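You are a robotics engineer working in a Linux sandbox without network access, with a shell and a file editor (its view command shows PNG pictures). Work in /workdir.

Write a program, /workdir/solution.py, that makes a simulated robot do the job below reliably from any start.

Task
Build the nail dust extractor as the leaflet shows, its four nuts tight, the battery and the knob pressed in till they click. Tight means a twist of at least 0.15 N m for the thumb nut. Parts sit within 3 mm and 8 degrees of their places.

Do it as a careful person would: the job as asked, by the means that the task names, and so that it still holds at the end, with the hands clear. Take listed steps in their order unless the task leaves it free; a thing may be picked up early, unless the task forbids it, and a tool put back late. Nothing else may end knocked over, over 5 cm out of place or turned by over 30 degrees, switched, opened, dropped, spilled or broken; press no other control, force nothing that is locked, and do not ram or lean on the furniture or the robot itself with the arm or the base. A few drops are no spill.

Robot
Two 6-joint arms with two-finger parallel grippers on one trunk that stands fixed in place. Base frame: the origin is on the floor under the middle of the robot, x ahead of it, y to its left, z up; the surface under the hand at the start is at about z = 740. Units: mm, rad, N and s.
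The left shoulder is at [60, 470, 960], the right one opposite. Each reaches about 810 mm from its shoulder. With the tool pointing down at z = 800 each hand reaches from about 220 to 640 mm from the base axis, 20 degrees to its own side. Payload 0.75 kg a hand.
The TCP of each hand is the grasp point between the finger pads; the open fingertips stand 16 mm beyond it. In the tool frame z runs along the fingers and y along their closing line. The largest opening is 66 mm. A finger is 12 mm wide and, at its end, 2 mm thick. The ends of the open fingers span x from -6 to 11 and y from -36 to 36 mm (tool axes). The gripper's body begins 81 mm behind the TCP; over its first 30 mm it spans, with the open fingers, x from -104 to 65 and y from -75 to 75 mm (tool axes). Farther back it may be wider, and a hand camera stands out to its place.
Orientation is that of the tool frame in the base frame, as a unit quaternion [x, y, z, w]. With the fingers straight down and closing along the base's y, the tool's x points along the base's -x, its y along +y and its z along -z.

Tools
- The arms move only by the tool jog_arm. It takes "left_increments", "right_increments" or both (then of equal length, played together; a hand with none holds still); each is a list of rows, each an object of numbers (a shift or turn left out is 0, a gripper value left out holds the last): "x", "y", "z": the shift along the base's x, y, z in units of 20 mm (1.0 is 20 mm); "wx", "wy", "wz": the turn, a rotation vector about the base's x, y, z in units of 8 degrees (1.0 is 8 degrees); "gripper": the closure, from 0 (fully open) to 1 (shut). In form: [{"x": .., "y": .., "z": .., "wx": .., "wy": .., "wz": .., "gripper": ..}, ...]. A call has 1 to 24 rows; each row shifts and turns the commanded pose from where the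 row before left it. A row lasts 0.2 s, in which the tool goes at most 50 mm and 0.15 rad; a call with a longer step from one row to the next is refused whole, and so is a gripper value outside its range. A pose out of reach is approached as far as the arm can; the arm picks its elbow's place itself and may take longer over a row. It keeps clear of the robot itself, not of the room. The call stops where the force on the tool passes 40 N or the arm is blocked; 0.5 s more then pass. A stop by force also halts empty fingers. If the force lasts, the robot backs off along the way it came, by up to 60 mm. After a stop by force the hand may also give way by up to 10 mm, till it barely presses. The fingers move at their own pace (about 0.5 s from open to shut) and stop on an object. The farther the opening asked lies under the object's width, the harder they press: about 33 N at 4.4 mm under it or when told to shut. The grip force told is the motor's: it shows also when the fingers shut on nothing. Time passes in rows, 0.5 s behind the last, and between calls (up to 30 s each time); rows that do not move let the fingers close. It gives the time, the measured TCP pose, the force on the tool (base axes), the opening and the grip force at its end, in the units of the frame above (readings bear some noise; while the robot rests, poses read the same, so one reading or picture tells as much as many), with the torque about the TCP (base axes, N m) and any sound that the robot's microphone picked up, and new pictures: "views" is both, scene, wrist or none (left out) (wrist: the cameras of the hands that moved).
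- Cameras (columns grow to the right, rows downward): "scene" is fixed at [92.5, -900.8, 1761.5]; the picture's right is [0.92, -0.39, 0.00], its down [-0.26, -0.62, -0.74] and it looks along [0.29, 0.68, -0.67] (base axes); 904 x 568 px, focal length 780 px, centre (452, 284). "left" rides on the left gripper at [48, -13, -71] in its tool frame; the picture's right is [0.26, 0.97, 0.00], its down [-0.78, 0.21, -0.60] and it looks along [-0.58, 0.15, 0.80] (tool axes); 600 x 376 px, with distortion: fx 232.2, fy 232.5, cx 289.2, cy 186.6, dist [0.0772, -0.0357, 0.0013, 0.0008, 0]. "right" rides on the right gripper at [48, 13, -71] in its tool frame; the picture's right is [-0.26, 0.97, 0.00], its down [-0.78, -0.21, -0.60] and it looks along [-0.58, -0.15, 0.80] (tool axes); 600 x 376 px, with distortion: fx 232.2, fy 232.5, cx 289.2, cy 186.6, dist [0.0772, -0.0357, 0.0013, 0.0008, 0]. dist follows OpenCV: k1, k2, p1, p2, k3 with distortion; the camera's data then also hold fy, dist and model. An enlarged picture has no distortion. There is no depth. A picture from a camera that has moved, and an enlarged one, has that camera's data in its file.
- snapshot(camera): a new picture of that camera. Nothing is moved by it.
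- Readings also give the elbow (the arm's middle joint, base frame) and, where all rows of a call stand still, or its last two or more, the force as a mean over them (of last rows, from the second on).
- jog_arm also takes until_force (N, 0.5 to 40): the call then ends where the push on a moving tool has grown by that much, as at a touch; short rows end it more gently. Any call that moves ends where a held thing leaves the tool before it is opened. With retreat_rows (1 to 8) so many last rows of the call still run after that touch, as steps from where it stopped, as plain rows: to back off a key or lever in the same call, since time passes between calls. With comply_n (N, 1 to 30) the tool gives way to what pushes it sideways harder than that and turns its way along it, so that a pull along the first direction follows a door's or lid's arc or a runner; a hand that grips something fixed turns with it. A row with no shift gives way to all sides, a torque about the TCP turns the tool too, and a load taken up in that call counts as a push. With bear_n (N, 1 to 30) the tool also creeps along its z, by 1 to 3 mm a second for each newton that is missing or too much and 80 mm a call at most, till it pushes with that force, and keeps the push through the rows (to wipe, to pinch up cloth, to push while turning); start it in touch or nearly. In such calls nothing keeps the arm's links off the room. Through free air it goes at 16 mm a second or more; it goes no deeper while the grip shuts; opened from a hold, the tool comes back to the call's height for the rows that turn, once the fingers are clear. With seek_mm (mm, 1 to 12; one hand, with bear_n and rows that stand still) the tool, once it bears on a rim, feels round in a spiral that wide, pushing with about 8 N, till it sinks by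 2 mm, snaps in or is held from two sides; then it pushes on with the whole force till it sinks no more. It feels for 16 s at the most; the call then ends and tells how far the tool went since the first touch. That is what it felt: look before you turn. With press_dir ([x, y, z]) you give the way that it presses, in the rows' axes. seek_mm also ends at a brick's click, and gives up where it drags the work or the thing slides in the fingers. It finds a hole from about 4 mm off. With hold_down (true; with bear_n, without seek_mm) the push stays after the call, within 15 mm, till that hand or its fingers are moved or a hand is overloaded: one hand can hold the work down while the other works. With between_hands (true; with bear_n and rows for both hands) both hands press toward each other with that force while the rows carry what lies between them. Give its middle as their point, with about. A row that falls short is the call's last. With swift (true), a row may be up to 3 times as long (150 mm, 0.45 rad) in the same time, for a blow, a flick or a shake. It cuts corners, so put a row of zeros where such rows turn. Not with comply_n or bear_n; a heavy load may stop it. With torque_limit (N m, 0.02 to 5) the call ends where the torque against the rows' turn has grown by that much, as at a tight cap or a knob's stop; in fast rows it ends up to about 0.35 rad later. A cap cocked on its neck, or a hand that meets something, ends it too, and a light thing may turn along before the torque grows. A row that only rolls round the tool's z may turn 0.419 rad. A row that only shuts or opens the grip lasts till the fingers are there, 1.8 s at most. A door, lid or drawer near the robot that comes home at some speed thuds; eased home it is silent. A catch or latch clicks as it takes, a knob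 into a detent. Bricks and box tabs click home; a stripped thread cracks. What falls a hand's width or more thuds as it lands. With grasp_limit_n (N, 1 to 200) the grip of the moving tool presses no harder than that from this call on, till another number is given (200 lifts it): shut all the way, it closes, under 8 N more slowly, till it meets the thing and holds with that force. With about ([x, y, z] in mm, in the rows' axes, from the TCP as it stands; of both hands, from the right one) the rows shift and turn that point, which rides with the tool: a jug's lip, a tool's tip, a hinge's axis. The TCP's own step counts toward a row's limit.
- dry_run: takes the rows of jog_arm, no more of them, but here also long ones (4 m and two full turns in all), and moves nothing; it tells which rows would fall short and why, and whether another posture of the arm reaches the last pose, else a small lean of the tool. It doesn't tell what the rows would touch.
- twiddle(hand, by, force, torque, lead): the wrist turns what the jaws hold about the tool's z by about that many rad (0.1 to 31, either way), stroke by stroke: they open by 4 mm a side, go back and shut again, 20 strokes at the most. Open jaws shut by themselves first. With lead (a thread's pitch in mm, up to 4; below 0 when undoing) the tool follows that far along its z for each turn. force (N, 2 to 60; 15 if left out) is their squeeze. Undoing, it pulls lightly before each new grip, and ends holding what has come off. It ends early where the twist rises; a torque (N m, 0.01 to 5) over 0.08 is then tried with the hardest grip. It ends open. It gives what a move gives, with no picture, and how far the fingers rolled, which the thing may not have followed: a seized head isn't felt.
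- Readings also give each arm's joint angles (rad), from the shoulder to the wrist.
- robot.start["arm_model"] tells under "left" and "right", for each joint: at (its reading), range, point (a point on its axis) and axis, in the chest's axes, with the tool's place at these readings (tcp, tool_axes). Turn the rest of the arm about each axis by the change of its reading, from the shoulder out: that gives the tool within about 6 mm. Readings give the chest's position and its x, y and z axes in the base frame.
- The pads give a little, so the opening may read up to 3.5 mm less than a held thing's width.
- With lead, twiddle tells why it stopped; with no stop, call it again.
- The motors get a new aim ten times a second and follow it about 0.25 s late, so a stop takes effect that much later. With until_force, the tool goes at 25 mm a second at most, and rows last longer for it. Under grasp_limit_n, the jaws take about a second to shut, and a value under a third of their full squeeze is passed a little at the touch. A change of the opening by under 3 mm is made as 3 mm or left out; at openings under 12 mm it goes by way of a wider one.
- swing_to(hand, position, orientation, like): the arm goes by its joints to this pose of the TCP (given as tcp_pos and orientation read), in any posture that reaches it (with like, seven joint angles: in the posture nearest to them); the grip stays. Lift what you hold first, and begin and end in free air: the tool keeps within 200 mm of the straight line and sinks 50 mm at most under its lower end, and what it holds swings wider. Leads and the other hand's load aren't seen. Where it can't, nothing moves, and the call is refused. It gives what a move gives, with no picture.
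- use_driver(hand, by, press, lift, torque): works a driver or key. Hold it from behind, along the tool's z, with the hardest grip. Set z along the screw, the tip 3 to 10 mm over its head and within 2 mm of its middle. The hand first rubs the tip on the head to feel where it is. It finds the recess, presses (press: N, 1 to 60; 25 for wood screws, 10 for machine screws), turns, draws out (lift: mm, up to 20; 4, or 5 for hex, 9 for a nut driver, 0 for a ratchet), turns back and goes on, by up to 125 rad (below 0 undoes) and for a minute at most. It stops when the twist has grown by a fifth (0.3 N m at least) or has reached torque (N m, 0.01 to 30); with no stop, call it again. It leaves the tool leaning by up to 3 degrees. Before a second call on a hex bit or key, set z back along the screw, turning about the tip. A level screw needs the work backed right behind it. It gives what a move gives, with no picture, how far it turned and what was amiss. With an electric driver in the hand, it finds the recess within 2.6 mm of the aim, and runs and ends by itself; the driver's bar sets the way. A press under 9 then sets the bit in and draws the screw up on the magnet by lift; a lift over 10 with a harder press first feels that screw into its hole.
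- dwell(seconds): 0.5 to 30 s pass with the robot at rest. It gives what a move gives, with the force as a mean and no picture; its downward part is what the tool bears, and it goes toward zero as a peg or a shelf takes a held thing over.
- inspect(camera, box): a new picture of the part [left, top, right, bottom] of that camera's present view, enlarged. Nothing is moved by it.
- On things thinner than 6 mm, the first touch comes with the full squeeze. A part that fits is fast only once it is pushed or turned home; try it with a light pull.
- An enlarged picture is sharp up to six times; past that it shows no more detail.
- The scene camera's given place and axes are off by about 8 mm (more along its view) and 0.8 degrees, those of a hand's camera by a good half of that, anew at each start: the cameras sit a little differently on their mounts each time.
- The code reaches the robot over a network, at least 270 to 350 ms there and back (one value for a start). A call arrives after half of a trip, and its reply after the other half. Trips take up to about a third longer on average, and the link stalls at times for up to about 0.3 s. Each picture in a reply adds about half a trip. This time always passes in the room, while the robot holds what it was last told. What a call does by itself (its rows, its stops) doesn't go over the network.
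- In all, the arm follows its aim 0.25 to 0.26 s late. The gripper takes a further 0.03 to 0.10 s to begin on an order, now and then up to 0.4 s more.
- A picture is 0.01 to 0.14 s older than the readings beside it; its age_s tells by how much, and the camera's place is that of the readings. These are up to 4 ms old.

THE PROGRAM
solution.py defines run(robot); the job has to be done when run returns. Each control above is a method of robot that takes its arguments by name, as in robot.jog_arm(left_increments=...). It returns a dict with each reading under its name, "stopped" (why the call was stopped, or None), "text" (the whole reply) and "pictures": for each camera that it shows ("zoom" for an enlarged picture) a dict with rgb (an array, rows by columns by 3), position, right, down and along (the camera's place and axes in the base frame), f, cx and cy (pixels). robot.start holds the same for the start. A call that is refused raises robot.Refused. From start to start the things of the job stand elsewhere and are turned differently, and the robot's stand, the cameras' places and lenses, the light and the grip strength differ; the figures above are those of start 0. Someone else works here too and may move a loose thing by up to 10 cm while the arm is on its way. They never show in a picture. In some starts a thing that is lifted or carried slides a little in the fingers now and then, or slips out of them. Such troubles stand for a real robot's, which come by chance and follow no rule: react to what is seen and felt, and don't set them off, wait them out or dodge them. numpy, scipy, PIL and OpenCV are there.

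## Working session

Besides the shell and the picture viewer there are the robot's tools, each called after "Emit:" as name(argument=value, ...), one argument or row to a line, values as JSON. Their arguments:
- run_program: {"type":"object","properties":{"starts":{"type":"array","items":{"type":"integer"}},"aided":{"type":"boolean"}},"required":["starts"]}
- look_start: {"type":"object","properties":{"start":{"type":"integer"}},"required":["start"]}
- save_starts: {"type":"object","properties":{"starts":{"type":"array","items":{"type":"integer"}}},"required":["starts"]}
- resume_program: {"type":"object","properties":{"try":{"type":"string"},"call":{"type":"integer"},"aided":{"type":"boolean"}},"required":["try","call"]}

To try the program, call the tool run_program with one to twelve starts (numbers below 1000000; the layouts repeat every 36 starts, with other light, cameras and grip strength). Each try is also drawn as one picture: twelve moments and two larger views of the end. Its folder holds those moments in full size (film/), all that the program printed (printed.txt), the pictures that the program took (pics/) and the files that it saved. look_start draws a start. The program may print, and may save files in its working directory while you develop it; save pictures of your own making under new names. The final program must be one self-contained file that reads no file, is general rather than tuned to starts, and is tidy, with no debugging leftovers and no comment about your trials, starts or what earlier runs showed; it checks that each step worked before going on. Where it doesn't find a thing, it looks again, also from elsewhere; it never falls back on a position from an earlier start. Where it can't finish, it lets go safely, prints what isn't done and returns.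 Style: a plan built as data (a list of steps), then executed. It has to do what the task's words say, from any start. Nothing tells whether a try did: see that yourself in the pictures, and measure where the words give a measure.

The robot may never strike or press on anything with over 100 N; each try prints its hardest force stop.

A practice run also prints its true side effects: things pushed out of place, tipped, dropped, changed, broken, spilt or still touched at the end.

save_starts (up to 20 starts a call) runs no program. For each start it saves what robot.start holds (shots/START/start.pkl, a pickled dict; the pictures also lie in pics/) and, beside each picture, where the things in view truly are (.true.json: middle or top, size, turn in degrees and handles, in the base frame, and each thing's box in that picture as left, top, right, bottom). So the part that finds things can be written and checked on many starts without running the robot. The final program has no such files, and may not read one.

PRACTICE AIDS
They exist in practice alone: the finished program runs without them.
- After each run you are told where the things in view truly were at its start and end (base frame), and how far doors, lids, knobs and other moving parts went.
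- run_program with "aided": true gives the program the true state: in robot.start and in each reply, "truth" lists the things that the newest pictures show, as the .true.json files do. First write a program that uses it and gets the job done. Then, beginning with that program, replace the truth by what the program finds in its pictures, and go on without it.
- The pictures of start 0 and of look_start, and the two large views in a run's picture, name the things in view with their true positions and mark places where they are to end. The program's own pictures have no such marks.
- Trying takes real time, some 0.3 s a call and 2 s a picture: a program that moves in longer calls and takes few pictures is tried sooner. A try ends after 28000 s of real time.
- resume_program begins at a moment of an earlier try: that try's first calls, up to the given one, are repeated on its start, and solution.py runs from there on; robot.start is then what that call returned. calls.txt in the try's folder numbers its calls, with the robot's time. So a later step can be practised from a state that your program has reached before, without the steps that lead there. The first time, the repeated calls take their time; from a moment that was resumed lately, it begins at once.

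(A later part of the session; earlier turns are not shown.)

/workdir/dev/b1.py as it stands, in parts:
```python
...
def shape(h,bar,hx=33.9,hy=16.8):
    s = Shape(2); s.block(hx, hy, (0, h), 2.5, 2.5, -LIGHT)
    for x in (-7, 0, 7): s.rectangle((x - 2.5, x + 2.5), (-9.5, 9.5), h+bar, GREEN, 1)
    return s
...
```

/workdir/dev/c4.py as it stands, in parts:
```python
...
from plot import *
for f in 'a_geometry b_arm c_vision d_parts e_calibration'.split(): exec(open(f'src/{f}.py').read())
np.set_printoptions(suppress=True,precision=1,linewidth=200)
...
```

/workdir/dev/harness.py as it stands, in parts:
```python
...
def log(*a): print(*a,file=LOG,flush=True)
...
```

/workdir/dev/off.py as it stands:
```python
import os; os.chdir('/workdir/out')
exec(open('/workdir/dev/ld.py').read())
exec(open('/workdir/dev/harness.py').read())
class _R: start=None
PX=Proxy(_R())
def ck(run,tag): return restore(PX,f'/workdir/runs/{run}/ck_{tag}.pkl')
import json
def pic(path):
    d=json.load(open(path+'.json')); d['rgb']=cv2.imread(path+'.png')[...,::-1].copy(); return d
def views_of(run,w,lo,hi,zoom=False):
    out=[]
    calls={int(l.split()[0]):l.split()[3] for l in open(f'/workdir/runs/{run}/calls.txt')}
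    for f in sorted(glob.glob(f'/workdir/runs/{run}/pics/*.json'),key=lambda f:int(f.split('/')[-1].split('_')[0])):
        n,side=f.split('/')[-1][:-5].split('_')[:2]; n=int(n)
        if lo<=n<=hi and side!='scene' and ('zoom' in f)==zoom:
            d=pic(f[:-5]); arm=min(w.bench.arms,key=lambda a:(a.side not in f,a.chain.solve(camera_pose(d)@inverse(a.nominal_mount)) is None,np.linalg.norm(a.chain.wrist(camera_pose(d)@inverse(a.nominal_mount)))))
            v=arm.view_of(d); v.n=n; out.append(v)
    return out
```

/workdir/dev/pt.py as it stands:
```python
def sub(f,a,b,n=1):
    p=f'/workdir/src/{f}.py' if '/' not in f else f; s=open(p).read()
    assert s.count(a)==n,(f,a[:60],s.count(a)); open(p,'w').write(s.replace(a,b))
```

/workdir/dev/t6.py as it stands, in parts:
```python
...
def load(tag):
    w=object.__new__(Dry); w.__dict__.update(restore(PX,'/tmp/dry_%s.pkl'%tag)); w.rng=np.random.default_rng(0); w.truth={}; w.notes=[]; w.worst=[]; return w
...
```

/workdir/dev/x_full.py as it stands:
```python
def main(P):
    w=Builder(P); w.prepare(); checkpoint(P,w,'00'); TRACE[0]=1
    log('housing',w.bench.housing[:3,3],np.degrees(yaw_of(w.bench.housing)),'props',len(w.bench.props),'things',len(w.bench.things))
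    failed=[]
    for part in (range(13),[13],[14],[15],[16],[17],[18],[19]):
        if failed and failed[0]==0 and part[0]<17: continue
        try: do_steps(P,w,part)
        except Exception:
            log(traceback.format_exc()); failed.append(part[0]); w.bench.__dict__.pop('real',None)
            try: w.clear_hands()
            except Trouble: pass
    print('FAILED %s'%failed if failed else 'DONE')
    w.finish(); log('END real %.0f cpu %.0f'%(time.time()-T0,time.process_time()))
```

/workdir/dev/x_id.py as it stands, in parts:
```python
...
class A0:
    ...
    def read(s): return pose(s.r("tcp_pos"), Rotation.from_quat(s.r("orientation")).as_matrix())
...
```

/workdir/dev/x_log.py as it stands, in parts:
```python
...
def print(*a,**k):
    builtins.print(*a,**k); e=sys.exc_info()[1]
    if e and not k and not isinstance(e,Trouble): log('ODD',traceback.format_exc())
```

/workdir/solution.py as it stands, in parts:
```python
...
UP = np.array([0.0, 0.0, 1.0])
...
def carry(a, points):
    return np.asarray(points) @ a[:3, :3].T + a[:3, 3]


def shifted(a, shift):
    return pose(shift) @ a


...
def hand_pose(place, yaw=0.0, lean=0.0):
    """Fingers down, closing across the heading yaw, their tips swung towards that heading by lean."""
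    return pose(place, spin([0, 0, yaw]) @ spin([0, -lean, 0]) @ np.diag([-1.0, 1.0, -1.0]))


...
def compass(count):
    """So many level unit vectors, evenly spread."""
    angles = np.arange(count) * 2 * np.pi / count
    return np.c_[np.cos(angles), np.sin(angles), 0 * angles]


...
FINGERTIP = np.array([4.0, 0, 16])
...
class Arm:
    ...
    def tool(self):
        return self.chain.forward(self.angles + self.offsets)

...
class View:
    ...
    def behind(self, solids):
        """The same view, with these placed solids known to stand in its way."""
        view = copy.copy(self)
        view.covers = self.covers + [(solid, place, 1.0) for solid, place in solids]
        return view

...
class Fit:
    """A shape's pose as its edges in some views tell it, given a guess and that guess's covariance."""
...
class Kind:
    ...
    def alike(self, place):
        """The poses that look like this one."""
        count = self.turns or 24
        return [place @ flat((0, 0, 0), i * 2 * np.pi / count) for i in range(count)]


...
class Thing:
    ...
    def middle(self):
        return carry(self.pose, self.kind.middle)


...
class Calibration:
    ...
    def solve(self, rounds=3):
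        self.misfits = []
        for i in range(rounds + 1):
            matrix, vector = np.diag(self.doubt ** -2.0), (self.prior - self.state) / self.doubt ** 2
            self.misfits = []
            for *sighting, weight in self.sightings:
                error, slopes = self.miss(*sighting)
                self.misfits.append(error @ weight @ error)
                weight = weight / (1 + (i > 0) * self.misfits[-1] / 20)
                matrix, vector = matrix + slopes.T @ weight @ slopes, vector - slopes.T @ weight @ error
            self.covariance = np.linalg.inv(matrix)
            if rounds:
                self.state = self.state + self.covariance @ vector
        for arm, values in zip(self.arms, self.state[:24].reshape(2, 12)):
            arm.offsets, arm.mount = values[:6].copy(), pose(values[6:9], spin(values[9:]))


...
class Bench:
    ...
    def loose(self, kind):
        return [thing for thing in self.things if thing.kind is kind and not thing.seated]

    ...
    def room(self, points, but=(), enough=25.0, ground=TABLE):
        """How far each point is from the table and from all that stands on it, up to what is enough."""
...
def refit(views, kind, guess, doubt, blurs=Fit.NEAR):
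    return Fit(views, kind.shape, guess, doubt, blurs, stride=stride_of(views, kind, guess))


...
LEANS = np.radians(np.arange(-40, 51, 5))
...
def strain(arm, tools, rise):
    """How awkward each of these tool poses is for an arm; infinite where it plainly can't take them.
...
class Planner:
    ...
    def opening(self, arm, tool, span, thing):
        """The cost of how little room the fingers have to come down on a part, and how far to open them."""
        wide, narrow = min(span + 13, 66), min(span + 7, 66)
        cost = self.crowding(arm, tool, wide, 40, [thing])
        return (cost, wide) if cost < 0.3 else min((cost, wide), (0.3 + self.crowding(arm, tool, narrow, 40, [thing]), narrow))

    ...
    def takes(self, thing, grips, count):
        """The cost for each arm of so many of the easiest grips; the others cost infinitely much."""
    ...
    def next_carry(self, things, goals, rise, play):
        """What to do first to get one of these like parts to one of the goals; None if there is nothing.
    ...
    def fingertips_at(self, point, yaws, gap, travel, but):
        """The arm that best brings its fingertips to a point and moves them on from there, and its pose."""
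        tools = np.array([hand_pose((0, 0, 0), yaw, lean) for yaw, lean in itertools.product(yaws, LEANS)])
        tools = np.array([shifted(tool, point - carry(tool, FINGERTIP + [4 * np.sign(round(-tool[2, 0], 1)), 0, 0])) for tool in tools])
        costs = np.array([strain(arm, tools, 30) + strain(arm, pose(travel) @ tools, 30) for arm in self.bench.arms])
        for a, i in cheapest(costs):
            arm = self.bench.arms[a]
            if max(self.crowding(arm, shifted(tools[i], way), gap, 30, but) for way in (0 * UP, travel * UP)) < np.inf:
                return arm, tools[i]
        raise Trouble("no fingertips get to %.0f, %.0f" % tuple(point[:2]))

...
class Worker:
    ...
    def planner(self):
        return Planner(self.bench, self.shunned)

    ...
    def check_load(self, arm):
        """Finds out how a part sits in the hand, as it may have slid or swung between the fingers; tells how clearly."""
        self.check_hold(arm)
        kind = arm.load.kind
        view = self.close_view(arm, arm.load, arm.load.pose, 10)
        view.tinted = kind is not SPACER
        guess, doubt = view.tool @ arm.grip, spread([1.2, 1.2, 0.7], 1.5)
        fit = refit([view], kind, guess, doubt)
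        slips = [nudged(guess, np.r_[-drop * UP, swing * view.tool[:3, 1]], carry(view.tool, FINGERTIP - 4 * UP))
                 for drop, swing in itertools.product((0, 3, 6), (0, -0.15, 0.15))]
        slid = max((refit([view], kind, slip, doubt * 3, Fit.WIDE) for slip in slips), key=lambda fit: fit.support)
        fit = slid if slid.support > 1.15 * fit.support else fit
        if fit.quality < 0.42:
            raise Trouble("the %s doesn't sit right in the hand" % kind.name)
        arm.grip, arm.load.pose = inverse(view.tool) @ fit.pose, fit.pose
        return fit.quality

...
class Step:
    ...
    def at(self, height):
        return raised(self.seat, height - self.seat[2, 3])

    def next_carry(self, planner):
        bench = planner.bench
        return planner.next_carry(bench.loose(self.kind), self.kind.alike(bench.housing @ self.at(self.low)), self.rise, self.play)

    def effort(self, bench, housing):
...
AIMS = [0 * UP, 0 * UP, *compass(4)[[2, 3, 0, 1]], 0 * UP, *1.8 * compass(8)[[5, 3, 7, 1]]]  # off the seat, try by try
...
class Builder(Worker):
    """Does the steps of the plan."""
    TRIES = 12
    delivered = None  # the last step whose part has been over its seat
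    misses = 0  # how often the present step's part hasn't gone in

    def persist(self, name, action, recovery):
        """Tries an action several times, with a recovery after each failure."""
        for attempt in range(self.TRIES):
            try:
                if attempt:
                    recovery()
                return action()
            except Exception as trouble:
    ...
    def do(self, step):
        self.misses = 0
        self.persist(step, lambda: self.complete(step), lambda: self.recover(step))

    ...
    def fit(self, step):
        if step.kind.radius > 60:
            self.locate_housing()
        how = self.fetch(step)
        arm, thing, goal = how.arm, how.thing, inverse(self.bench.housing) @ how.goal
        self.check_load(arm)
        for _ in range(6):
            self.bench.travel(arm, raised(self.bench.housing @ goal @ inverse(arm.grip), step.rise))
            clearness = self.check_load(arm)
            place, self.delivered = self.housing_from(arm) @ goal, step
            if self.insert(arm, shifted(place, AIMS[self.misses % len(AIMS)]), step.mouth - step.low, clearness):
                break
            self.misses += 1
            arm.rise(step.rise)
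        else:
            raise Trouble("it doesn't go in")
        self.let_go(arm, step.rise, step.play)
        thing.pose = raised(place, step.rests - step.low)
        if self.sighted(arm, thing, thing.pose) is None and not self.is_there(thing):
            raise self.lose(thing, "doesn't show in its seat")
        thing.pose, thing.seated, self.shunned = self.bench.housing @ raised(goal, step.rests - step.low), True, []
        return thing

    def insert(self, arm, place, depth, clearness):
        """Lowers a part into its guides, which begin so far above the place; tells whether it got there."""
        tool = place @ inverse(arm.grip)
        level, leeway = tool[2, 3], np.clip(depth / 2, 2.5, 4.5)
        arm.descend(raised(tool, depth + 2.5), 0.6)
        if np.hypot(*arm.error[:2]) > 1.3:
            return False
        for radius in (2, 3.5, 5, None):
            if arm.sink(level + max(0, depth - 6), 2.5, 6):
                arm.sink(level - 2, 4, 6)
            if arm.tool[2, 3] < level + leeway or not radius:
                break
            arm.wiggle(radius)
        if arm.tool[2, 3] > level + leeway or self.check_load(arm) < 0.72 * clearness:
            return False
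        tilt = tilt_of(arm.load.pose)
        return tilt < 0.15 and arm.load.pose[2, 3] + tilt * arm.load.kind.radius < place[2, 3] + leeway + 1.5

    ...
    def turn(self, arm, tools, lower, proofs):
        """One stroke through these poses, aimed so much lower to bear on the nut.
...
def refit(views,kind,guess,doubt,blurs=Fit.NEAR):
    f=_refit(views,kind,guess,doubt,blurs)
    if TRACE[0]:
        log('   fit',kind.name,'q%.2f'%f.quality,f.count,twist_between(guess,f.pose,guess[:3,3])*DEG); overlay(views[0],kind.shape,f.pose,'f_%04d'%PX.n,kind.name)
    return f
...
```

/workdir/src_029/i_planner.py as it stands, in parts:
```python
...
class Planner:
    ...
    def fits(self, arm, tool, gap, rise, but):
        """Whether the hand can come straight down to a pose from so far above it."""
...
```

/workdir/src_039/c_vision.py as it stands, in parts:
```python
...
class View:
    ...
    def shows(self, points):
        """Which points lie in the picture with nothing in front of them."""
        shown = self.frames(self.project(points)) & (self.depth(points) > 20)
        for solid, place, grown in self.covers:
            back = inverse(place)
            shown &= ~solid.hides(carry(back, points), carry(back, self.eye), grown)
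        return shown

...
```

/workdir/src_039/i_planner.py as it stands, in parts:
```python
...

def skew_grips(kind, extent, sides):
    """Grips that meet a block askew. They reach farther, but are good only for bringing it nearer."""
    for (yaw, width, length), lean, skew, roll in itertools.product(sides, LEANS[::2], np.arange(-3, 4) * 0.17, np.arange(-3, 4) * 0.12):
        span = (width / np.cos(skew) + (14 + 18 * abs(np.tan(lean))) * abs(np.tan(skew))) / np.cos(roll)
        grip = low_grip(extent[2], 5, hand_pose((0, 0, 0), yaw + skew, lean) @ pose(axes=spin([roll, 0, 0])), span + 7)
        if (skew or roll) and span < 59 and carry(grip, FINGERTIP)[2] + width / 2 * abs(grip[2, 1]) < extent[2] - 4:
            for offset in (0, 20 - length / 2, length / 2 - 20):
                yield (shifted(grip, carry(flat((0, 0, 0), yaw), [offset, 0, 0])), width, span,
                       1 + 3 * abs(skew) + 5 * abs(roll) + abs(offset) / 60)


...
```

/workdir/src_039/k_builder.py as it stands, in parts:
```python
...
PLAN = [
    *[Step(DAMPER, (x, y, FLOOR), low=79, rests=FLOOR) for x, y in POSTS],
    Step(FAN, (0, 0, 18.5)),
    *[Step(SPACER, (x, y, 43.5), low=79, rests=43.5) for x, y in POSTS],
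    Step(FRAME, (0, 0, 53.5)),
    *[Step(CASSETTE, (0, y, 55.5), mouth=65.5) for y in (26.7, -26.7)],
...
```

View /workdir/out/m.jpg

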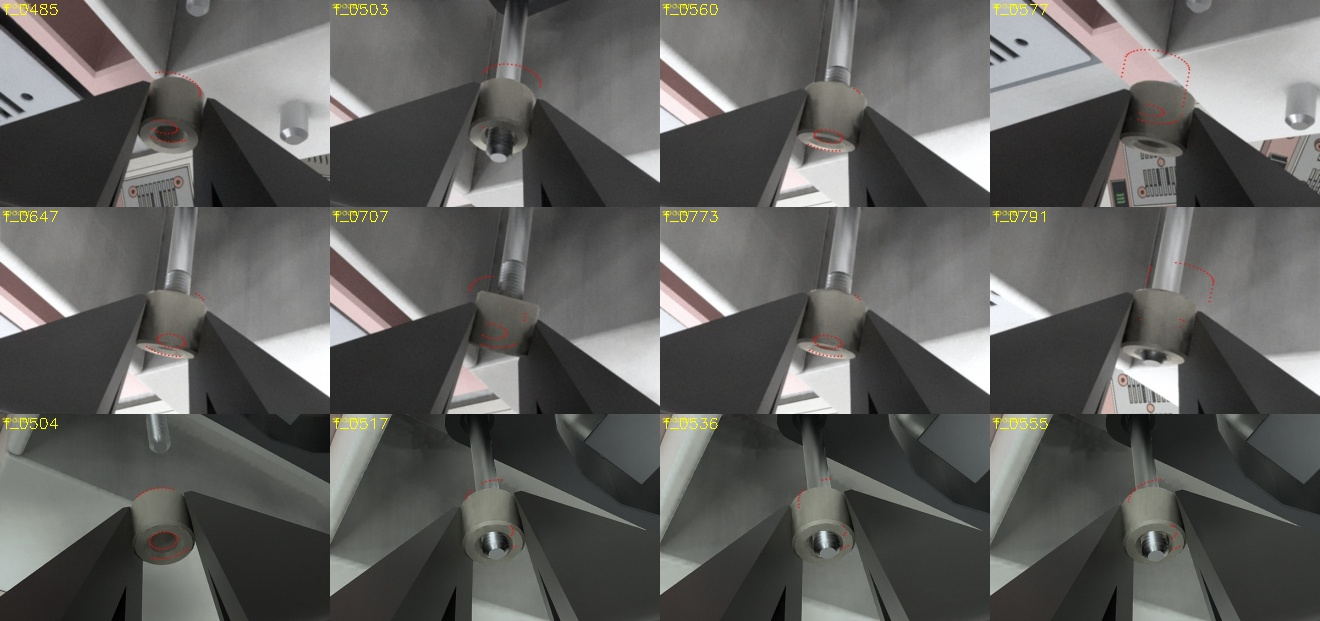

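```bash
cd /workdir && python --version && cat > dev/ins.py <<'E'
import glob,re,collections
rows=[]
for f in sorted(glob.glob('runs/03[5789]_start*/log.txt')):
    L=open(f).read().split('\n'); kind=None; loads=[]; fits=[]
    for i,l in enumerate(L):
        if l.startswith('STEP'): kind=l.split(' the ')[1].split(' at')[0]
        m=re.match(r'   fit .* q([\d.]+) (\d+) ',l)
        if m: fits.append((float(m[1]),int(m[2])))
        m=re.match(r'   load q([\d.]+) tilt ([\d.]+)',l)
        if m: loads.append((i,float(m[1]),float(m[2]),fits[-10:])); 
        m=re.match(r'   insert (\w+) over ([-\d.]+) .* push ([-\d.]+) call (\d+)',l)
        if m:
            checked=loads[-1][0]==i-1
            nxt=next((x for x in L[i+1:] if 'SIGHTED' in x or 'sighted' in x or 'insert' in x),'')
            rows.append(dict(run=f.split('/')[1],kind=kind,ok=m[1]=='True',over=float(m[2]),push=float(m[3]),call=int(m[4]),checked=checked,q=loads[-1][1],tilt=loads[-1][2],q0=loads[-2][1] if checked else None,fits=loads[-1][3],fits0=loads[-2][3],after=nxt.split()[0] if nxt else ''))
if __name__=='__main__':
    c=collections.Counter((r['kind'],r['ok'],r['checked'],r['after'] if r['ok'] else '') for r in rows)
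    for k in sorted(c): print(k,c[k])
    for r in rows:
        if not r['ok'] and r['checked']: print(r['run'],r['call'],r['kind'],'over',r['over'],'push',r['push'],'q',r['q'],'/',r['q0'],'tilt',r['tilt'],'first',r['fits'][0],'best',max(r['fits'][1:],key=lambda f:f[0]*(f[1]+5)),'before',r['fits0'][0])
E
python dev/ins.py
```

```text
Python 3.13.15
('battery', False, False, '') 6
('battery', False, True, '') 5
('battery', True, True, 'sighted') 48
('cassette', False, False, '') 2
('cassette', False, True, '') 4
('cassette', True, True, 'sighted') 94
('damper', False, True, '') 4
('damper', True, True, 'NOT') 6
('damper', True, True, 'sighted') 186
('fan', False, False, '') 1
('fan', True, True, 'sighted') 48
('frame', False, False, '') 2
('frame', True, True, 'sighted') 47
('grille', False, False, '') 9
('grille', True, True, 'sighted') 46
('knob', False, True, '') 6
('knob', True, True, 'sighted') 48
('nut', False, False, '') 6
('nut', True, True, 'sighted') 185
('spacer', False, False, '') 4
('spacer', False, True, '') 36
('spacer', True, True, 'sighted') 191
('wrist rest', False, False, '') 8
('wrist rest', True, True, 'sighted') 48
035_start36 518 spacer over -3.5 push 0.0 q 0.5 / 0.78 tilt 11.1 first (0.69, 22) best (0.5, 39) before (0.78, 41)
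035_start36 844 cassette over 5.2 push 7.0 q 0.79 / 0.83 tilt 6.0 first (0.79, 131) best (0.82, 130) before (0.83, 150)
035_start41 516 spacer over -3.9 push -0.6 q 0.58 / 0.74 tilt 10.4 first (0.61, 11) best (0.58, 15) before (0.74, 27)
035_start41 601 spacer over 2.4 push 7.8 q 0.5 / 0.75 tilt 1.0 first (0.5, 34) best (0.49, 37) before (0.75, 36)
035_start55 370 damper over -3.0 push 0.8 q 0.76 / 0.8 tilt 9.3 first (0.72, 39) best (0.76, 43) before (0.8, 55)
035_start55 640 spacer over 0.9 push 7.5 q 0.73 / 0.69 tilt 9.9 first (0.57, 41) best (0.73, 42) before (0.69, 40)
035_start55 1772 battery over 4.0 push 7.4 q 0.84 / 0.84 tilt 7.9 first (0.53, 126) best (0.84, 124) before (0.84, 127)
035_start61 716 spacer over -2.5 push 0.4 q 0.66 / 0.64 tilt 8.7 first (0.6, 28) best (0.66, 31) before (0.64, 45)
035_start68 1167 cassette over 6.2 push 7.1 q 0.89 / 0.89 tilt 8.1 first (0.61, 68) best (0.89, 61) before (0.89, 66)
035_start70 417 damper over -0.3 push 8.8 q 0.79 / 0.78 tilt 8.9 first (0.57, 51) best (0.79, 51) before (0.78, 50)
035_start70 562 spacer over 1.2 push 6.9 q 0.67 / 0.75 tilt 8.9 first (0.52, 55) best (0.67, 55) before (0.75, 53)
035_start70 651 spacer over -4.8 push 0.0 q 0.53 / 0.74 tilt 0.9 first (0.53, 11) best (0.48, 15) before (0.74, 41)
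037_start108 585 spacer over -2.3 push -0.7 q 0.57 / 0.69 tilt 8.6 first (0.69, 19) best (0.57, 30) before (0.69, 40)
037_start110 1584 knob over 1.4 push 6.9 q 0.71 / 0.7 tilt 10.6 first (0.61, 98) best (0.71, 100) before (0.7, 102)
037_start115 596 spacer over 1.2 push 7.1 q 0.62 / 0.68 tilt 10.7 first (0.5, 44) best (0.62, 43) before (0.68, 45)
037_start118 791 spacer over -1.2 push -1.2 q 0.58 / 0.83 tilt 6.2 first (0.6, 28) best (0.58, 34) before (0.83, 50)
037_start118 1828 knob over 2.4 push 9.0 q 0.56 / 0.79 tilt 12.5 first (0.41, 103) best (0.56, 102) before (0.79, 97)
037_start119 1826 battery over 4.0 push 7.2 q 0.78 / 0.79 tilt 10.5 first (0.65, 126) best (0.78, 127) before (0.79, 127)
037_start119 1918 battery over 4.9 push 8.9 q 0.69 / 0.76 tilt 6.7 first (0.69, 127) best (0.78, 128) before (0.76, 126)
037_start119 2016 battery over 3.8 push 7.2 q 0.78 / 0.79 tilt 10.8 first (0.65, 127) best (0.78, 127) before (0.79, 127)
037_start129 498 spacer over -2.0 push 1.4 q 0.46 / 0.71 tilt 11.3 first (0.72, 25) best (0.46, 53) before (0.71, 47)
037_start129 966 knob over 1.3 push 8.3 q 0.55 / 0.79 tilt 9.9 first (0.4, 78) best (0.55, 79) before (0.79, 76)
037_start136 558 spacer over -6.1 push -0.3 q 0.52 / 0.76 tilt 10.6 first (0.57, 21) best (0.52, 35) before (0.76, 44)
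037_start136 716 cassette over 4.7 push 8.5 q 0.78 / 0.81 tilt 5.0 first (0.78, 135) best (0.77, 150) before (0.81, 154)
037_start136 1653 knob over 1.4 push 8.8 q 0.54 / 0.81 tilt 8.5 first (0.41, 93) best (0.54, 91) before (0.81, 92)
038_start144 1569 knob over 2.9 push 6.3 q 0.52 / 0.76 tilt 7.9 first (0.42, 92) best (0.52, 92) before (0.76, 98)
038_start144 1591 knob over 2.8 push 8.3 q 0.47 / 0.73 tilt 9.8 first (0.32, 90) best (0.47, 92) before (0.73, 90)
038_start154 547 spacer over 2.3 push 6.4 q 0.54 / 0.76 tilt 11.6 first (0.35, 41) best (0.54, 37) before (0.76, 47)
038_start154 672 spacer over -3.1 push 0.5 q 0.53 / 0.71 tilt 12.1 first (0.56, 10) best (0.53, 18) before (0.71, 37)
038_start154 732 spacer over -2.5 push 0.8 q 0.57 / 0.74 tilt 11.2 first (0.59, 16) best (0.57, 23) before (0.74, 36)
038_start154 836 spacer over -2.0 push 0.1 q 0.57 / 0.83 tilt 0.6 first (0.57, 25) best (0.58, 25) before (0.83, 47)
038_start154 859 spacer over -2.7 push -0.1 q 0.57 / 0.83 tilt 0.5 first (0.57, 25) best (0.58, 25) before (0.83, 47)
038_start154 876 spacer over -1.9 push 0.1 q 0.59 / 0.83 tilt 0.3 first (0.59, 25) best (0.61, 26) before (0.83, 47)
038_start163 431 damper over -0.7 push 6.2 q 0.81 / 0.78 tilt 10.7 first (0.67, 51) best (0.81, 64) before (0.78, 69)
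038_start165 731 spacer over -2.8 push 0.0 q 0.53 / 0.67 tilt 9.9 first (0.67, 19) best (0.53, 43) before (0.67, 41)
038_start170 707 spacer over -7.4 push -1.1 q 0.52 / 0.8 tilt 0.5 first (0.52, 17) best (0.49, 19) before (0.8, 45)
038_start174 523 spacer over -2.6 push 0.1 q 0.55 / 0.79 tilt 10.8 first (0.69, 22) best (0.55, 36) before (0.79, 50)
038_start174 771 cassette over 5.7 push 6.5 q 0.79 / 0.78 tilt 7.9 first (0.66, 94) best (0.77, 96) before (0.78, 94)
039_start181 628 spacer over -2.1 push 1.2 q 0.77 / 0.66 tilt 8.7 first (0.62, 29) best (0.77, 36) before (0.66, 48)
039_start194 503 spacer over -4.9 push -0.3 q 0.54 / 0.77 tilt 10.8 first (0.61, 13) best (0.54, 21) before (0.77, 43)
039_start194 560 spacer over 1.5 push 6.7 q 0.69 / 0.79 tilt 9.9 first (0.39, 38) best (0.69, 47) before (0.79, 48)
039_start194 773 spacer over 0.9 push 6.5 q 0.54 / 0.76 tilt 10.6 first (0.33, 36) best (0.54, 37) before (0.76, 44)
039_start194 1931 battery over 3.7 push 6.8 q 0.73 / 0.82 tilt 4.4 first (0.73, 144) best (0.76, 146) before (0.82, 163)
039_start198 645 spacer over -2.9 push 1.5 q 0.52 / 0.74 tilt 9.7 first (0.66, 25) best (0.52, 41) before (0.74, 37)
039_start198 728 spacer over -5.9 push 1.9 q 0.58 / 0.64 tilt 11.9 first (0.63, 27) best (0.58, 40) before (0.64, 37)
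039_start200 517 spacer over -2.5 push 1.3 q 0.53 / 0.79 tilt 0.5 first (0.53, 24) best (0.54, 24) before (0.79, 46)
039_start200 536 spacer over -2.3 push 0.1 q 0.54 / 0.8 tilt 0.3 first (0.54, 24) best (0.54, 25) before (0.8, 46)
039_start200 555 spacer over -2.0 push 0.6 q 0.51 / 0.77 tilt 12.0 first (0.59, 24) best (0.51, 34) before (0.77, 45)
039_start202 536 spacer over -5.8 push 3.3 q 0.59 / 0.8 tilt 10.7 first (0.65, 17) best (0.59, 27) before (0.8, 36)
039_start202 568 spacer over -6.4 push 0.9 q 0.52 / 0.73 tilt 10.1 first (0.66, 19) best (0.52, 30) before (0.73, 36)
039_start202 585 spacer over -5.6 push 1.1 q 0.68 / 0.48 tilt 10.5 first (0.44, 34) best (0.68, 28) before (0.48, 45)
039_start204 460 spacer over -3.6 push 1.9 q 0.45 / 0.65 tilt 8.7 first (0.69, 20) best (0.45, 40) before (0.65, 39)
039_start204 478 spacer over -3.3 push -0.3 q 0.45 / 0.76 tilt 10.8 first (0.7, 20) best (0.45, 41) before (0.44, 53)
039_start204 494 spacer over -2.5 push 0.0 q 0.48 / 0.74 tilt 9.9 first (0.7, 21) best (0.48, 42) before (0.43, 55)
039_start207 517 damper over 7.9 push 8.3 q 0.77 / 0.72 tilt 8.7 first (0.54, 55) best (0.77, 56) before (0.72, 55)
```

```bash
cd /workdir && cat > dev/t13.py <<'E'
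exec(open('dev/ins.py').read().split("if __name__")[0])
import cv2,numpy as np
ims=[]
for r in rows:
    if not r['ok'] and r['checked'] and r['push']<5:
        im=cv2.imread('runs/%s/f_%04d.jpg'%(r['run'],r['call'])); h,w=im.shape[:2]
        im=cv2.resize(im[:,w//5:-w//5],(216,226),interpolation=cv2.INTER_AREA); cv2.putText(im,'%s %d'%(r['run'][9:],r['call']),(3,14),0,.5,(0,255,255),1); ims.append(im)
while len(ims)%6: ims.append(0*ims[0])
cv2.imwrite('out/m.jpg',np.vstack([np.hstack(ims[i:i+6]) for i in range(0,len(ims),6)]))
print(len(ims))
E
python dev/t13.py; grep -B11 "doesn't sit right" runs/03[5789]_start*/log.txt | grep -v '^--' | awk '{print $1,$3,$4,$5}' | grep -v TROUBLE | awk 'NR%11==2 || NR%11==1' | head -30; grep "doesn't sit right" runs/03[5789]_start*/log.txt | cut -c1-120
```

```text
30
runs/035_start53/log.txt- 537 [ 0.5
runs/035_start53/log.txt- spacer q0.25 36
runs/035_start53/log.txt: the spacer doesn't
runs/037_start118/log.txt- 11.1 14.4 
runs/037_start118/log.txt- spacer q0.23 60
runs/037_start118/log.txt: the spacer doesn't
runs/037_start129/log.txt- knob q0.29 76
runs/037_start129/log.txt- knob q0.36 81
runs/038_start144/log.txt- knob q0.35 65
runs/038_start144/log.txt- knob q0.36 65
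runs/038_start154/log.txt- spacer q0.24 34
runs/038_start154/log.txt- spacer q0.21 42
runs/039_start194/log.txt- spacer q0.35 38
runs/039_start194/log.txt- spacer q0.44 35
runs/039_start194/log.txt- spacer q0.21 44
runs/039_start194/log.txt- spacer q0.27 41
runs/035_start53/log.txt: TROUBLE the spacer doesn't sit right in the hand call 547
runs/037_start118/log.txt: TROUBLE the spacer doesn't sit right in the hand call 696
runs/037_start129/log.txt: TROUBLE the knob doesn't sit right in the hand call 901
runs/038_start144/log.txt: TROUBLE the knob doesn't sit right in the hand call 1508
runs/038_start154/log.txt: TROUBLE the spacer doesn't sit right in the hand call 896
runs/039_start194/log.txt: TROUBLE the spacer doesn't sit right in the hand call 647
runs/039_start194/log.txt: TROUBLE the spacer doesn't sit right in the hand call 707
```

View /workdir/out/m.jpg

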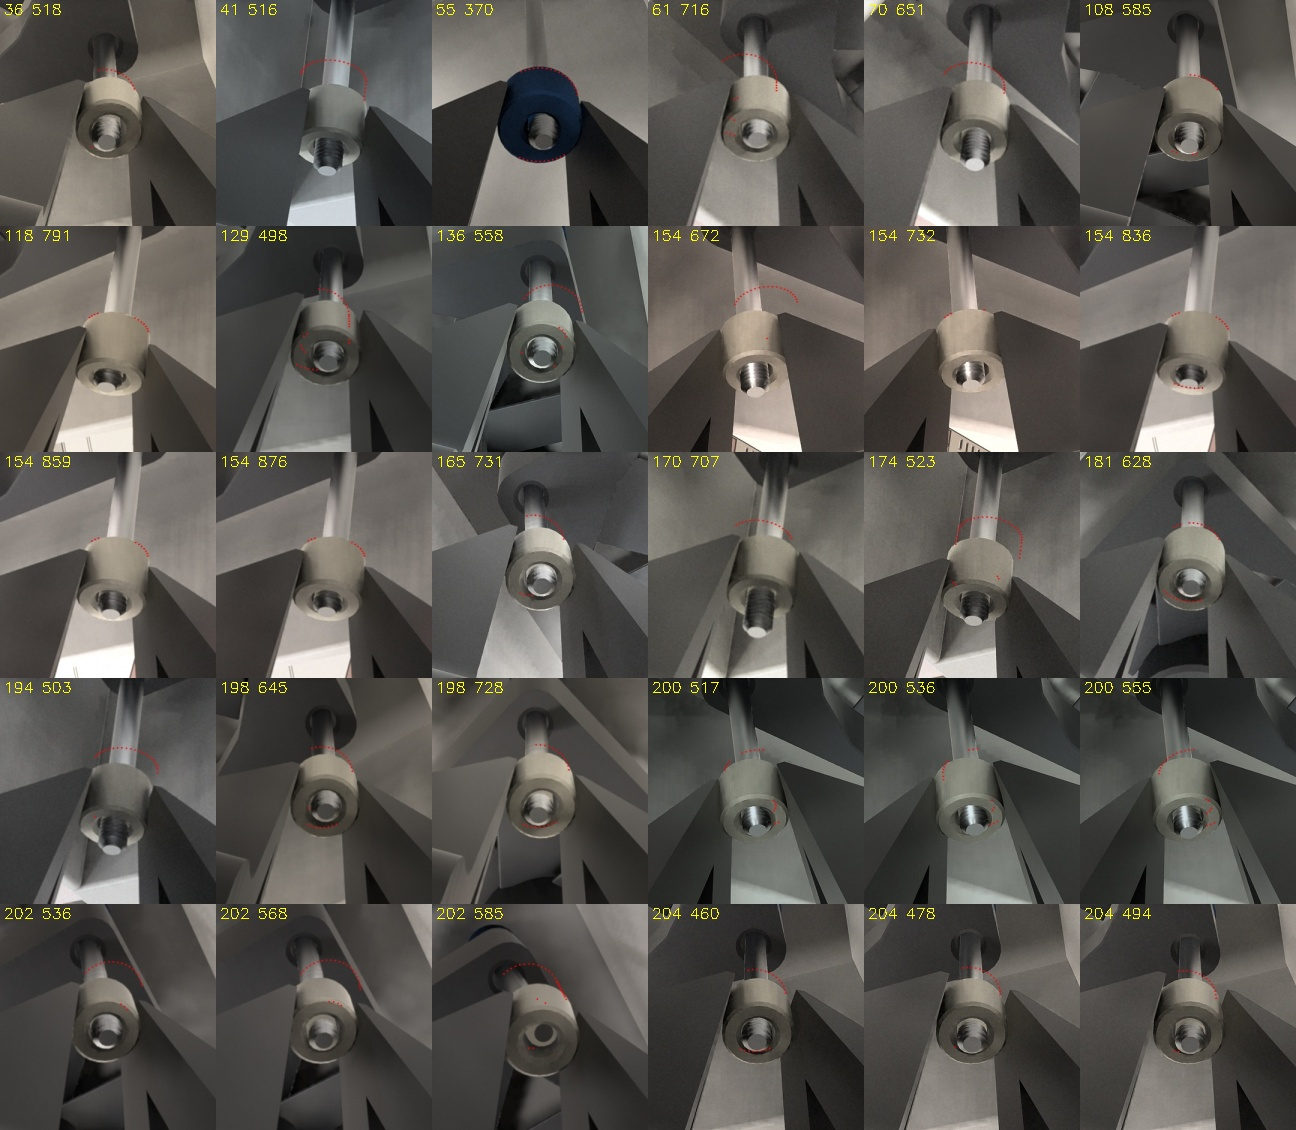

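```bash
cd /workdir && cat > dev/t14.py <<'E'
import glob,re,collections
c=collections.Counter()
for f in sorted(glob.glob('runs/03[5789]_start*/log.txt')):
    L=open(f).read().split('\n'); fits=[]
    for i,l in enumerate(L):
        m=re.match(r'   fit (.*) q([\d.]+) (\d+) (.*)',l)
        if m: fits.append((float(m[2]),int(m[3]),m[1],m[4]))
        m=re.match(r'   load q([\d.]+) tilt ([\d.]+)',l)
        if m:
            sup=lambda f:f[0]*(f[1]+5)
            a=fits[-10]; b=max(fits[-9:],key=sup)
            where='bottom' if 'insert' in L[i+1] else 'free'
            old=sup(b)>1.15*sup(a); new=old and b[0]>1.12*a[0]
            c[where,old,new]+=1
            if old and (where=='free' or new and float(L[i+1].split('push ')[1].split()[0])<5): print(f.split('/')[1],where,new,a[2],a[:2],b[:2],'tilt',m[2],L[i+1][:60] if where=='bottom' else '')
print(c)
E
python dev/t14.py
```

```text
035_start36 free False damper (0.71, 54) (0.72, 62) tilt 6.6 
035_start36 free False damper (0.68, 52) (0.72, 63) tilt 6.5 
035_start36 free True spacer (0.41, 56) (0.74, 41) tilt 9.4 
035_start36 free False spacer (0.62, 42) (0.58, 53) tilt 5.9 
035_start36 free True wrist rest (0.76, 84) (0.89, 84) tilt 1.4 
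035_start41 free True spacer (0.54, 34) (0.66, 34) tilt 12.0 
035_start41 free False spacer (0.69, 36) (0.7, 44) tilt 6.3 
035_start48 free False cassette (0.86, 116) (0.84, 149) tilt 0.7 
035_start49 bottom True spacer (0.62, 29) (0.73, 31) tilt 1.7    insert True over -2.3 err [ 0.4  0.1 -0.7  0.4 -0.3 -0. ]
035_start59 free False damper (0.69, 57) (0.74, 68) tilt 6.1 
035_start68 free True frame (0.62, 175) (0.79, 185) tilt 1.2 
037_start108 free False damper (0.7, 52) (0.74, 65) tilt 6.8 
037_start108 free True spacer (0.52, 42) (0.66, 41) tilt 11.4 
037_start114 free False wrist rest (0.7, 48) (0.78, 50) tilt 0.3 
037_start115 free False damper (0.73, 55) (0.75, 65) tilt 5.7 
037_start115 free True cassette (0.68, 160) (0.79, 160) tilt 0.2 
037_start117 bottom True spacer (0.67, 23) (0.76, 32) tilt 5.6    insert True over -2.0 err [-0.8 -0.2 -0.7 -0.2  0.8  0.1]
037_start119 free False cassette (0.91, 115) (0.88, 154) tilt 0.8 
037_start129 free True spacer (0.56, 48) (0.72, 47) tilt 8.3 
037_start129 free False cassette (0.87, 120) (0.81, 157) tilt 2.3 
037_start136 free True spacer (0.41, 57) (0.74, 43) tilt 10.2 
038_start154 free True spacer (0.55, 43) (0.67, 46) tilt 7.9 
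038_start154 free True nut (0.52, 99) (0.61, 102) tilt 7.3 
038_start161 free True frame (0.73, 178) (0.85, 181) tilt 0.8 
038_start163 free False cassette (0.89, 126) (0.87, 154) tilt 1.4 
038_start165 free True spacer (0.43, 55) (0.72, 41) tilt 8.8 
038_start174 free False cassette (0.92, 115) (0.87, 156) tilt 0.5 
038_start175 free True knob (0.72, 96) (0.83, 96) tilt 34.5 
038_start175 free True wrist rest (0.78, 84) (0.89, 85) tilt 0.6 
039_start181 bottom True spacer (0.62, 29) (0.77, 36) tilt 8.7    insert False over -2.1 err [-0.3  0.1 -0.9  0.2  0.5  0. 
039_start194 free True spacer (0.62, 46) (0.7, 49) tilt 7.8 
039_start194 free False cassette (0.92, 117) (0.91, 149) tilt 1.1 
039_start196 bottom True damper (0.61, 33) (0.81, 30) tilt 7.0    insert True over -2.3 err [-0.4 -0.4 -3.3  0.4 -0.   0. ]
039_start198 free False damper (0.73, 56) (0.72, 67) tilt 6.3 
039_start198 free True spacer (0.4, 52) (0.75, 38) tilt 9.1 
039_start200 free False damper (0.71, 53) (0.72, 64) tilt 4.6 
039_start202 free True spacer (0.47, 45) (0.72, 36) tilt 10.5 
039_start202 bottom True spacer (0.44, 34) (0.68, 28) tilt 10.5    insert False over -5.6 err [ 0.5 -0.4 -1.1 -0.2  0.3  0.1
039_start204 bottom True damper (0.76, 38) (0.86, 39) tilt 8.3    insert True over -1.7 err [-0.9  0.5 -5.6  0.1  0.6 -0.1]
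039_start204 free False damper (0.7, 56) (0.76, 65) tilt 6.0 
039_start204 free True spacer (0.44, 53) (0.76, 41) tilt 8.2 
039_start204 free True spacer (0.43, 55) (0.74, 41) tilt 8.6 
039_start204 free True spacer (0.41, 56) (0.73, 39) tilt 8.6 
039_start209 free False damper (0.75, 55) (0.74, 65) tilt 1.7 
039_start209 bottom True spacer (0.66, 27) (0.76, 27) tilt 0.4    insert True over -4.3 err [-0.2  0.2 -2.4  0.5 -0.1 -0.1]
039_start209 free True cassette (0.6, 62) (0.76, 62) tilt 6.6 
039_start209 free True cassette (0.74, 62) (0.88, 62) tilt 8.6 
039_start209 free True grille (0.63, 508) (0.82, 521) tilt 1.1 
Counter({('free', False, False): 1996, ('bottom', False, False): 860, ('bottom', True, False): 104, ('bottom', True, True): 38, ('free', True, True): 23, ('free', True, False): 18})
```

```bash
cd /workdir && cat dev/build.py && cat > /tmp/p3.py <<'E'
exec(open('/workdir/dev/pt.py').read())
sub('j_worker','''        fit = slid if slid.support > 1.15 * fit.support else fit
''','''        if slid.support > 1.15 * fit.support and slid.quality > 1.12 * fit.quality:
            fit = slid
''')
sub('k_builder','''        if arm.tool[2, 3] > level + leeway or self.check_load(arm) < 0.72 * clearness:
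''','''        if arm.tool[2, 3] > level + leeway or (self.check_load(arm) < 0.72 * clearness and arm.push > 5):
''')
sub('k_builder','''    misses = 0  # how often the present step's part hasn't gone in
''','''    aims = None  # where to try the present step's part next
''')
sub('k_builder','''        self.misses = 0
''','''        self.aims = itertools.cycle(AIMS)
''')
sub('k_builder','''shifted(place, AIMS[self.misses % len(AIMS)])''','''shifted(place, next(self.aims))''')
sub('k_builder','''            self.misses += 1
''','')
sub('e_calibration','''        self.misfits = []
        for i in range(rounds + 1):
            matrix, vector = np.diag(self.doubt ** -2.0), (self.prior - self.state) / self.doubt ** 2
            self.misfits = []
''','''        for i in range(rounds + 1):
            matrix, vector = np.diag(self.doubt ** -2.0), (self.prior - self.state) / self.doubt ** 2
''')
sub('e_calibration','''                self.misfits.append(error @ weight @ error)
                weight = weight / (1 + (i > 0) * self.misfits[-1] / 20)
''','''                weight = weight / (1 + (i > 0) * (error @ weight @ error) / 20)
''')
E
python /tmp/p3.py; grep -n misfits src/*.py dev/x_log.py dev/harness.py dev/x_full.py; python dev/build.py; head -20 solution.py; python -m pyflakes solution.py 2>&1 | head; awk '{ if (length($0)>130) n++ } END {print n, "lines over 130"}' solution.py; awk '{print length($0)}' solution.py | sort -n | tail -3
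```

```text
import sys,glob
s=''.join(open(f).read() for f in sorted(glob.glob('/workdir/src/*.py')))
for f in sys.argv[1:]: s+='\n\n'+open(f'/workdir/dev/{f}.py').read()
compile(s,'solution.py','exec'); open('/workdir/solution.py','w').write(s)
import contextlib
import copy
import functools
import itertools

import cv2
import numpy as np
from scipy.spatial import ConvexHull
from scipy.spatial.transform import Rotation

TABLE = 740.0
UP = np.array([0.0, 0.0, 1.0])


# ---------------------------------------------------------------- geometry

def spin(vector):
    """Rotation matrix of a rotation vector."""
    return cv2.Rodrigues(np.array(vector, float))[0]

python3.13: No module named pyflakes
11 lines over 130
137
138
141
```

```bash
cd /workdir && cat > dev/unused.py <<'E'
import ast,re,collections
src=open('solution.py').read(); t=ast.parse(src)
words=collections.Counter(re.findall(r'[A-Za-z_]\w*',src))
for n in ast.walk(t):
    if isinstance(n,(ast.FunctionDef,ast.ClassDef)) and words[n.name]<2: print('def',n.name)
    if isinstance(n,ast.FunctionDef):
        names=[x.id for x in ast.walk(n) if isinstance(x,ast.Name) and isinstance(x.ctx,ast.Load)]
        for a in n.args.args:
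            if a.arg not in names and a.arg!='self': print('arg',n.name,a.arg)
        for x in ast.walk(n):
            if isinstance(x,ast.Name) and isinstance(x.ctx,ast.Store) and x.id not in names and x.id!='_': print('var',n.name,x.id)
loads={x.attr for x in ast.walk(t) if isinstance(x,ast.Attribute) and isinstance(x.ctx,ast.Load)}
print({x.attr for x in ast.walk(t) if isinstance(x,ast.Attribute) and isinstance(x.ctx,ast.Store)}-loads)
gl={x.id for x in ast.walk(t) if isinstance(x,ast.Name) and isinstance(x.ctx,ast.Load)}|loads
print({x.id for x in ast.walk(t) if isinstance(x,ast.Name) and isinstance(x.ctx,ast.Store)}-gl)
E
sleep 2; python dev/unused.py; grep -n '#' solution.py | grep -v '# ----'
```

```text
arg skew_grips kind
def __str__
arg tighten step
{'__dict__'}
{'_'}
247:    STIFFNESS = np.array([200, 270, 230, 60, 90, 20])  # N m per rad
249:    HOVER = np.array([0, -0.018, 0, 0, 0, 0])  # lifts the hand by about a centimetre
880:    for radius in (3.25, 3.3, 3.35):  # the bore is what tells its underside, so it counts threefold
1009:# What surrounds the housing, from its middle: a wall and a shelf, where the leaflet may be, and where to look for props.
2252:AIMS = [0 * UP, 0 * UP, *compass(4)[[2, 3, 0, 1]], 0 * UP, *1.8 * compass(8)[[5, 3, 7, 1]]]  # off the seat, try by try
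2254:FIRM_TWIST = 0.22  # N m: what the task asks for, and the wrist's own friction on top
2260:    delivered = None  # the last step whose part has been over its seat
2261:    aims = None  # where to try the present step's part next
```

```bash
cd /workdir && cat > /tmp/p4.py <<'E'
exec(open('/workdir/dev/pt.py').read())
sub('a_geometry','''import contextlib
import copy
''','''"""Builds the nail dust extractor as its leaflet shows.

The hand cameras first calibrate both arms on the housing, and then find the parts by fitting their edges.
PLAN, near the end, lists the leaflet's steps. Each is checked by sight, by twist or by its click before the next begins.
Lengths are in mm, angles in rad; a pose is a 4 x 4 matrix, a twist a shift followed by a rotation vector.
"""
import contextlib
import copy
''')
sub('i_planner','def skew_grips(kind, extent, sides):','def skew_grips(extent, sides):')
sub('i_planner','skew_grips(kind, extent, sides)','skew_grips(extent, sides)')
E
python /tmp/p4.py; python dev/build.py; awk 'length($0)>130 {print FILENAME": "$0}' src/*.py
```

```text
src/f_bench.py:             if all(self.room(carry(tool, skin), but).min() > min(margin, (ends - 3 + far * 0.2).min()) for tool, far in zip(tools, gone)):
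src/i_planner.py:     """The tool pose, turned so, in which the pads cross the upright through the origin at one height, with their tips at another."""
src/i_planner.py:     for (yaw, width, length), lean, skew, roll in itertools.product(sides, LEANS[::2], np.arange(-3, 4) * 0.17, np.arange(-3, 4) * 0.12):
src/i_planner.py:             kept[a, grip] = costs[a, grip] + self.opening(self.bench.arms[a], place @ grips.poses[grip], grips.spans[grip], thing)[0]
src/i_planner.py:         free = [(bench.room(floor + level * UP, [thing], 8) > 5.5) & (floor[:, 0] > bench.middle[0] - 180) for level in (6, 14, 22, 30)]
src/i_planner.py:                     first = np.array([strain(arm, (places @ release)[:, None] @ grips.poses, 40) for arm in arms]) + takes[:, None]
src/i_planner.py:         tools = np.array([shifted(tool, point - carry(tool, FINGERTIP + [4 * np.sign(round(-tool[2, 0], 1)), 0, 0])) for tool in tools])
src/i_planner.py:     """The loose parts without which a step's part would have a way under this cost, and the spots that they must keep clear of."""
src/j_worker.py:         return view.behind((solid, view.tool @ view.grip) for solid in view.load.kind.shape.solids) if view.load not in (None, but) else view
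src/j_worker.py:             fit = max((refit([view], thing.kind, shifted(thing.pose, 3 * shift), doubt, Fit.WIDE) for shift in [UP, -UP, *compass(6)]),
src/k_builder.py:         return planner.next_carry(bench.loose(self.kind), self.kind.alike(bench.housing @ self.at(self.low)), self.rise, self.play)
```

```bash
cd /workdir && cat > /tmp/p5.py <<'E'
exec(open('/workdir/dev/pt.py').read())
sub('f_bench','''            if all(self.room(carry(tool, skin), but).min() > min(margin, (ends - 3 + far * 0.2).min()) for tool, far in zip(tools, gone)):
''','''            needs = [min(margin, (ends - 3 + far * 0.2).min()) for far in gone]
            if all(self.room(carry(tool, skin), but).min() > need for tool, need in zip(tools, needs)):
''')
sub('i_planner','''"""The tool pose, turned so, in which the pads cross the upright through the origin at one height, with their tips at another."""''',
'''"""The tool pose, turned so, whose pads cross the upright through the origin at one height, with their tips at another."""''')
sub('i_planner','''    for (yaw, width, length), lean, skew, roll in itertools.product(sides, LEANS[::2], np.arange(-3, 4) * 0.17, np.arange(-3, 4) * 0.12):
''','''    skews, rolls = np.arange(-3, 4) * 0.17, np.arange(-3, 4) * 0.12
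    for (yaw, width, length), lean, skew, roll in itertools.product(sides, LEANS[::2], skews, rolls):
''')
sub('i_planner','''            kept[a, grip] = costs[a, grip] + self.opening(self.bench.arms[a], place @ grips.poses[grip], grips.spans[grip], thing)[0]
''','''            crowding, _ = self.opening(self.bench.arms[a], place @ grips.poses[grip], grips.spans[grip], thing)
            kept[a, grip] = costs[a, grip] + crowding
''')
sub('i_planner','''        free = [(bench.room(floor + level * UP, [thing], 8) > 5.5) & (floor[:, 0] > bench.middle[0] - 180) for level in (6, 14, 22, 30)]
''','''        on_table = floor[:, 0] > bench.middle[0] - 180
        free = [on_table & (bench.room(floor + level * UP, [thing], 8) > 5.5) for level in (6, 14, 22, 30)]
''')
sub('i_planner','''                    first = np.array([strain(arm, (places @ release)[:, None] @ grips.poses, 40) for arm in arms]) + takes[:, None]
''','''                    puts = (places @ release)[:, None] @ grips.poses
                    first = np.array([strain(arm, puts, 40) for arm in arms]) + takes[:, None]
''')
sub('i_planner','''        tools = np.array([hand_pose((0, 0, 0), yaw, lean) for yaw, lean in itertools.product(yaws, LEANS)])
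        tools = np.array([shifted(tool, point - carry(tool, FINGERTIP + [4 * np.sign(round(-tool[2, 0], 1)), 0, 0])) for tool in tools])
''','''        turns = [hand_pose((0, 0, 0), yaw, lean) for yaw, lean in itertools.product(yaws, LEANS)]
        tips = [FINGERTIP + [4 * np.sign(round(-turn[2, 0], 1)), 0, 0] for turn in turns]
        tools = np.array([shifted(turn, point - carry(turn, tip)) for turn, tip in zip(turns, tips)])
''')
sub('i_planner','''"""The loose parts without which a step's part would have a way under this cost, and the spots that they must keep clear of."""''',
'''"""The loose parts without which a step's part would have a way under this cost, and the spots to keep them clear of."""''')
sub('j_worker','''        return view.behind((solid, view.tool @ view.grip) for solid in view.load.kind.shape.solids) if view.load not in (None, but) else view
''','''        if view.load in (None, but):
            return view
        return view.behind((solid, view.tool @ view.grip) for solid in view.load.kind.shape.solids)
''')
sub('j_worker','''            fit = max((refit([view], thing.kind, shifted(thing.pose, 3 * shift), doubt, Fit.WIDE) for shift in [UP, -UP, *compass(6)]),
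                      key=lambda fit: fit.support)
''','''            guesses = [shifted(thing.pose, 3 * shift) for shift in [UP, -UP, *compass(6)]]
            fit = max((refit([view], thing.kind, guess, doubt, Fit.WIDE) for guess in guesses), key=lambda fit: fit.support)
''')
sub('k_builder','''        bench = planner.bench
        return planner.next_carry(bench.loose(self.kind), self.kind.alike(bench.housing @ self.at(self.low)), self.rise, self.play)
''','''        goals = self.kind.alike(planner.bench.housing @ self.at(self.low))
        return planner.next_carry(planner.bench.loose(self.kind), goals, self.rise, self.play)
''')
E
python /tmp/p5.py; python dev/build.py; awk 'length($0)>130' solution.py | wc -l; python dev/unused.py; rm -f out/dry_s8.txt; (OMP_NUM_THREADS=1 python dev/dry.py 6 s8 035_start37 037_start111 >/dev/null 2>&1 &); OMP_NUM_THREADS=1 python dev/dry.py 7 s8 035_start37 037_start115 | tail -3; sleep 20; cut -c1-150 out/dry_s8.txt; cat dev/smoke.py; python dev/smoke.py | tail -3 | cut -c1-200
```

```text
0
def __str__
arg tighten step
{'__dict__'}
{'_'}
035_start37 seed 6 L1 ok 19s carries 22 worst [(2.1, 'damper', 'l', 30, ''), (3.0, 'wrist rest', 'r', 25, '')] | cassette>[ 491. -538.] ; frame>[574. 
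035_start37 seed 7 L1 ok 20s carries 22 worst [(3.0, 'wrist rest', 'r', 25, ''), (3.1, 'damper', 'l', 40, '')] | damper>[292. 220.] ; damper>[311. 204
037_start115 seed 7 L7 ok 21s carries 22 worst [(3.0, 'wrist rest', 'r', 25, ''), (4.1, 'damper', 'l', 44, 'stop')] | nut>[ 344. -321.] ; spacer>[399.
037_start111 seed 6 L3 ok 24s carries 26 worst [(3.8, 'wrist rest', 'r', 0, 'stop'), (4.2, 'cassette', 'r', 20, 'stop')] | knob>[ 691. -411.] ; casset
# runs solution.py against a robot that only echoes the start: catches crashes in start-up and in the give-up path
import os,pickle,runpy,tempfile
start=pickle.load(open('/workdir/shots/0/start.pkl','rb'))
class R:
    class Refused(Exception): pass
    n=0
    def __init__(s): s.start=start
    def __getattr__(s,name):
        def call(**k):
            s.n+=1
            if s.n>12: return dict(start,stopped='smoke',text='')
            return dict(start,stopped=None,text='',pictures=dict(start['pictures'],zoom=start['pictures']['left']))
        return call
os.chdir(tempfile.mkdtemp()); r=R(); runpy.run_path('/workdir/solution.py')['run'](r); print('smoke ok',r.n)
the calibration: smoke
Stopped, as the calibration failed 12 times. Not done: the damper at 52, 52; the damper at 52, -52; the damper at -52, 52; the damper at -52, -52; the fan at 0, 0; the spacer at 52, 52; the spacer at 
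smoke ok 26/workdir/dev/dry.py:86: DeprecationWarning: Pickle, copy, and deepcopy support will be removed from itertools in Python 3.14.
  pickle.dump((0,plain({k:v for k,v in vars(w).items() if k not in('rng','truth')},{})),open('/tmp/dry_%s_%d.pkl'%(run,seed),'wb'))
```

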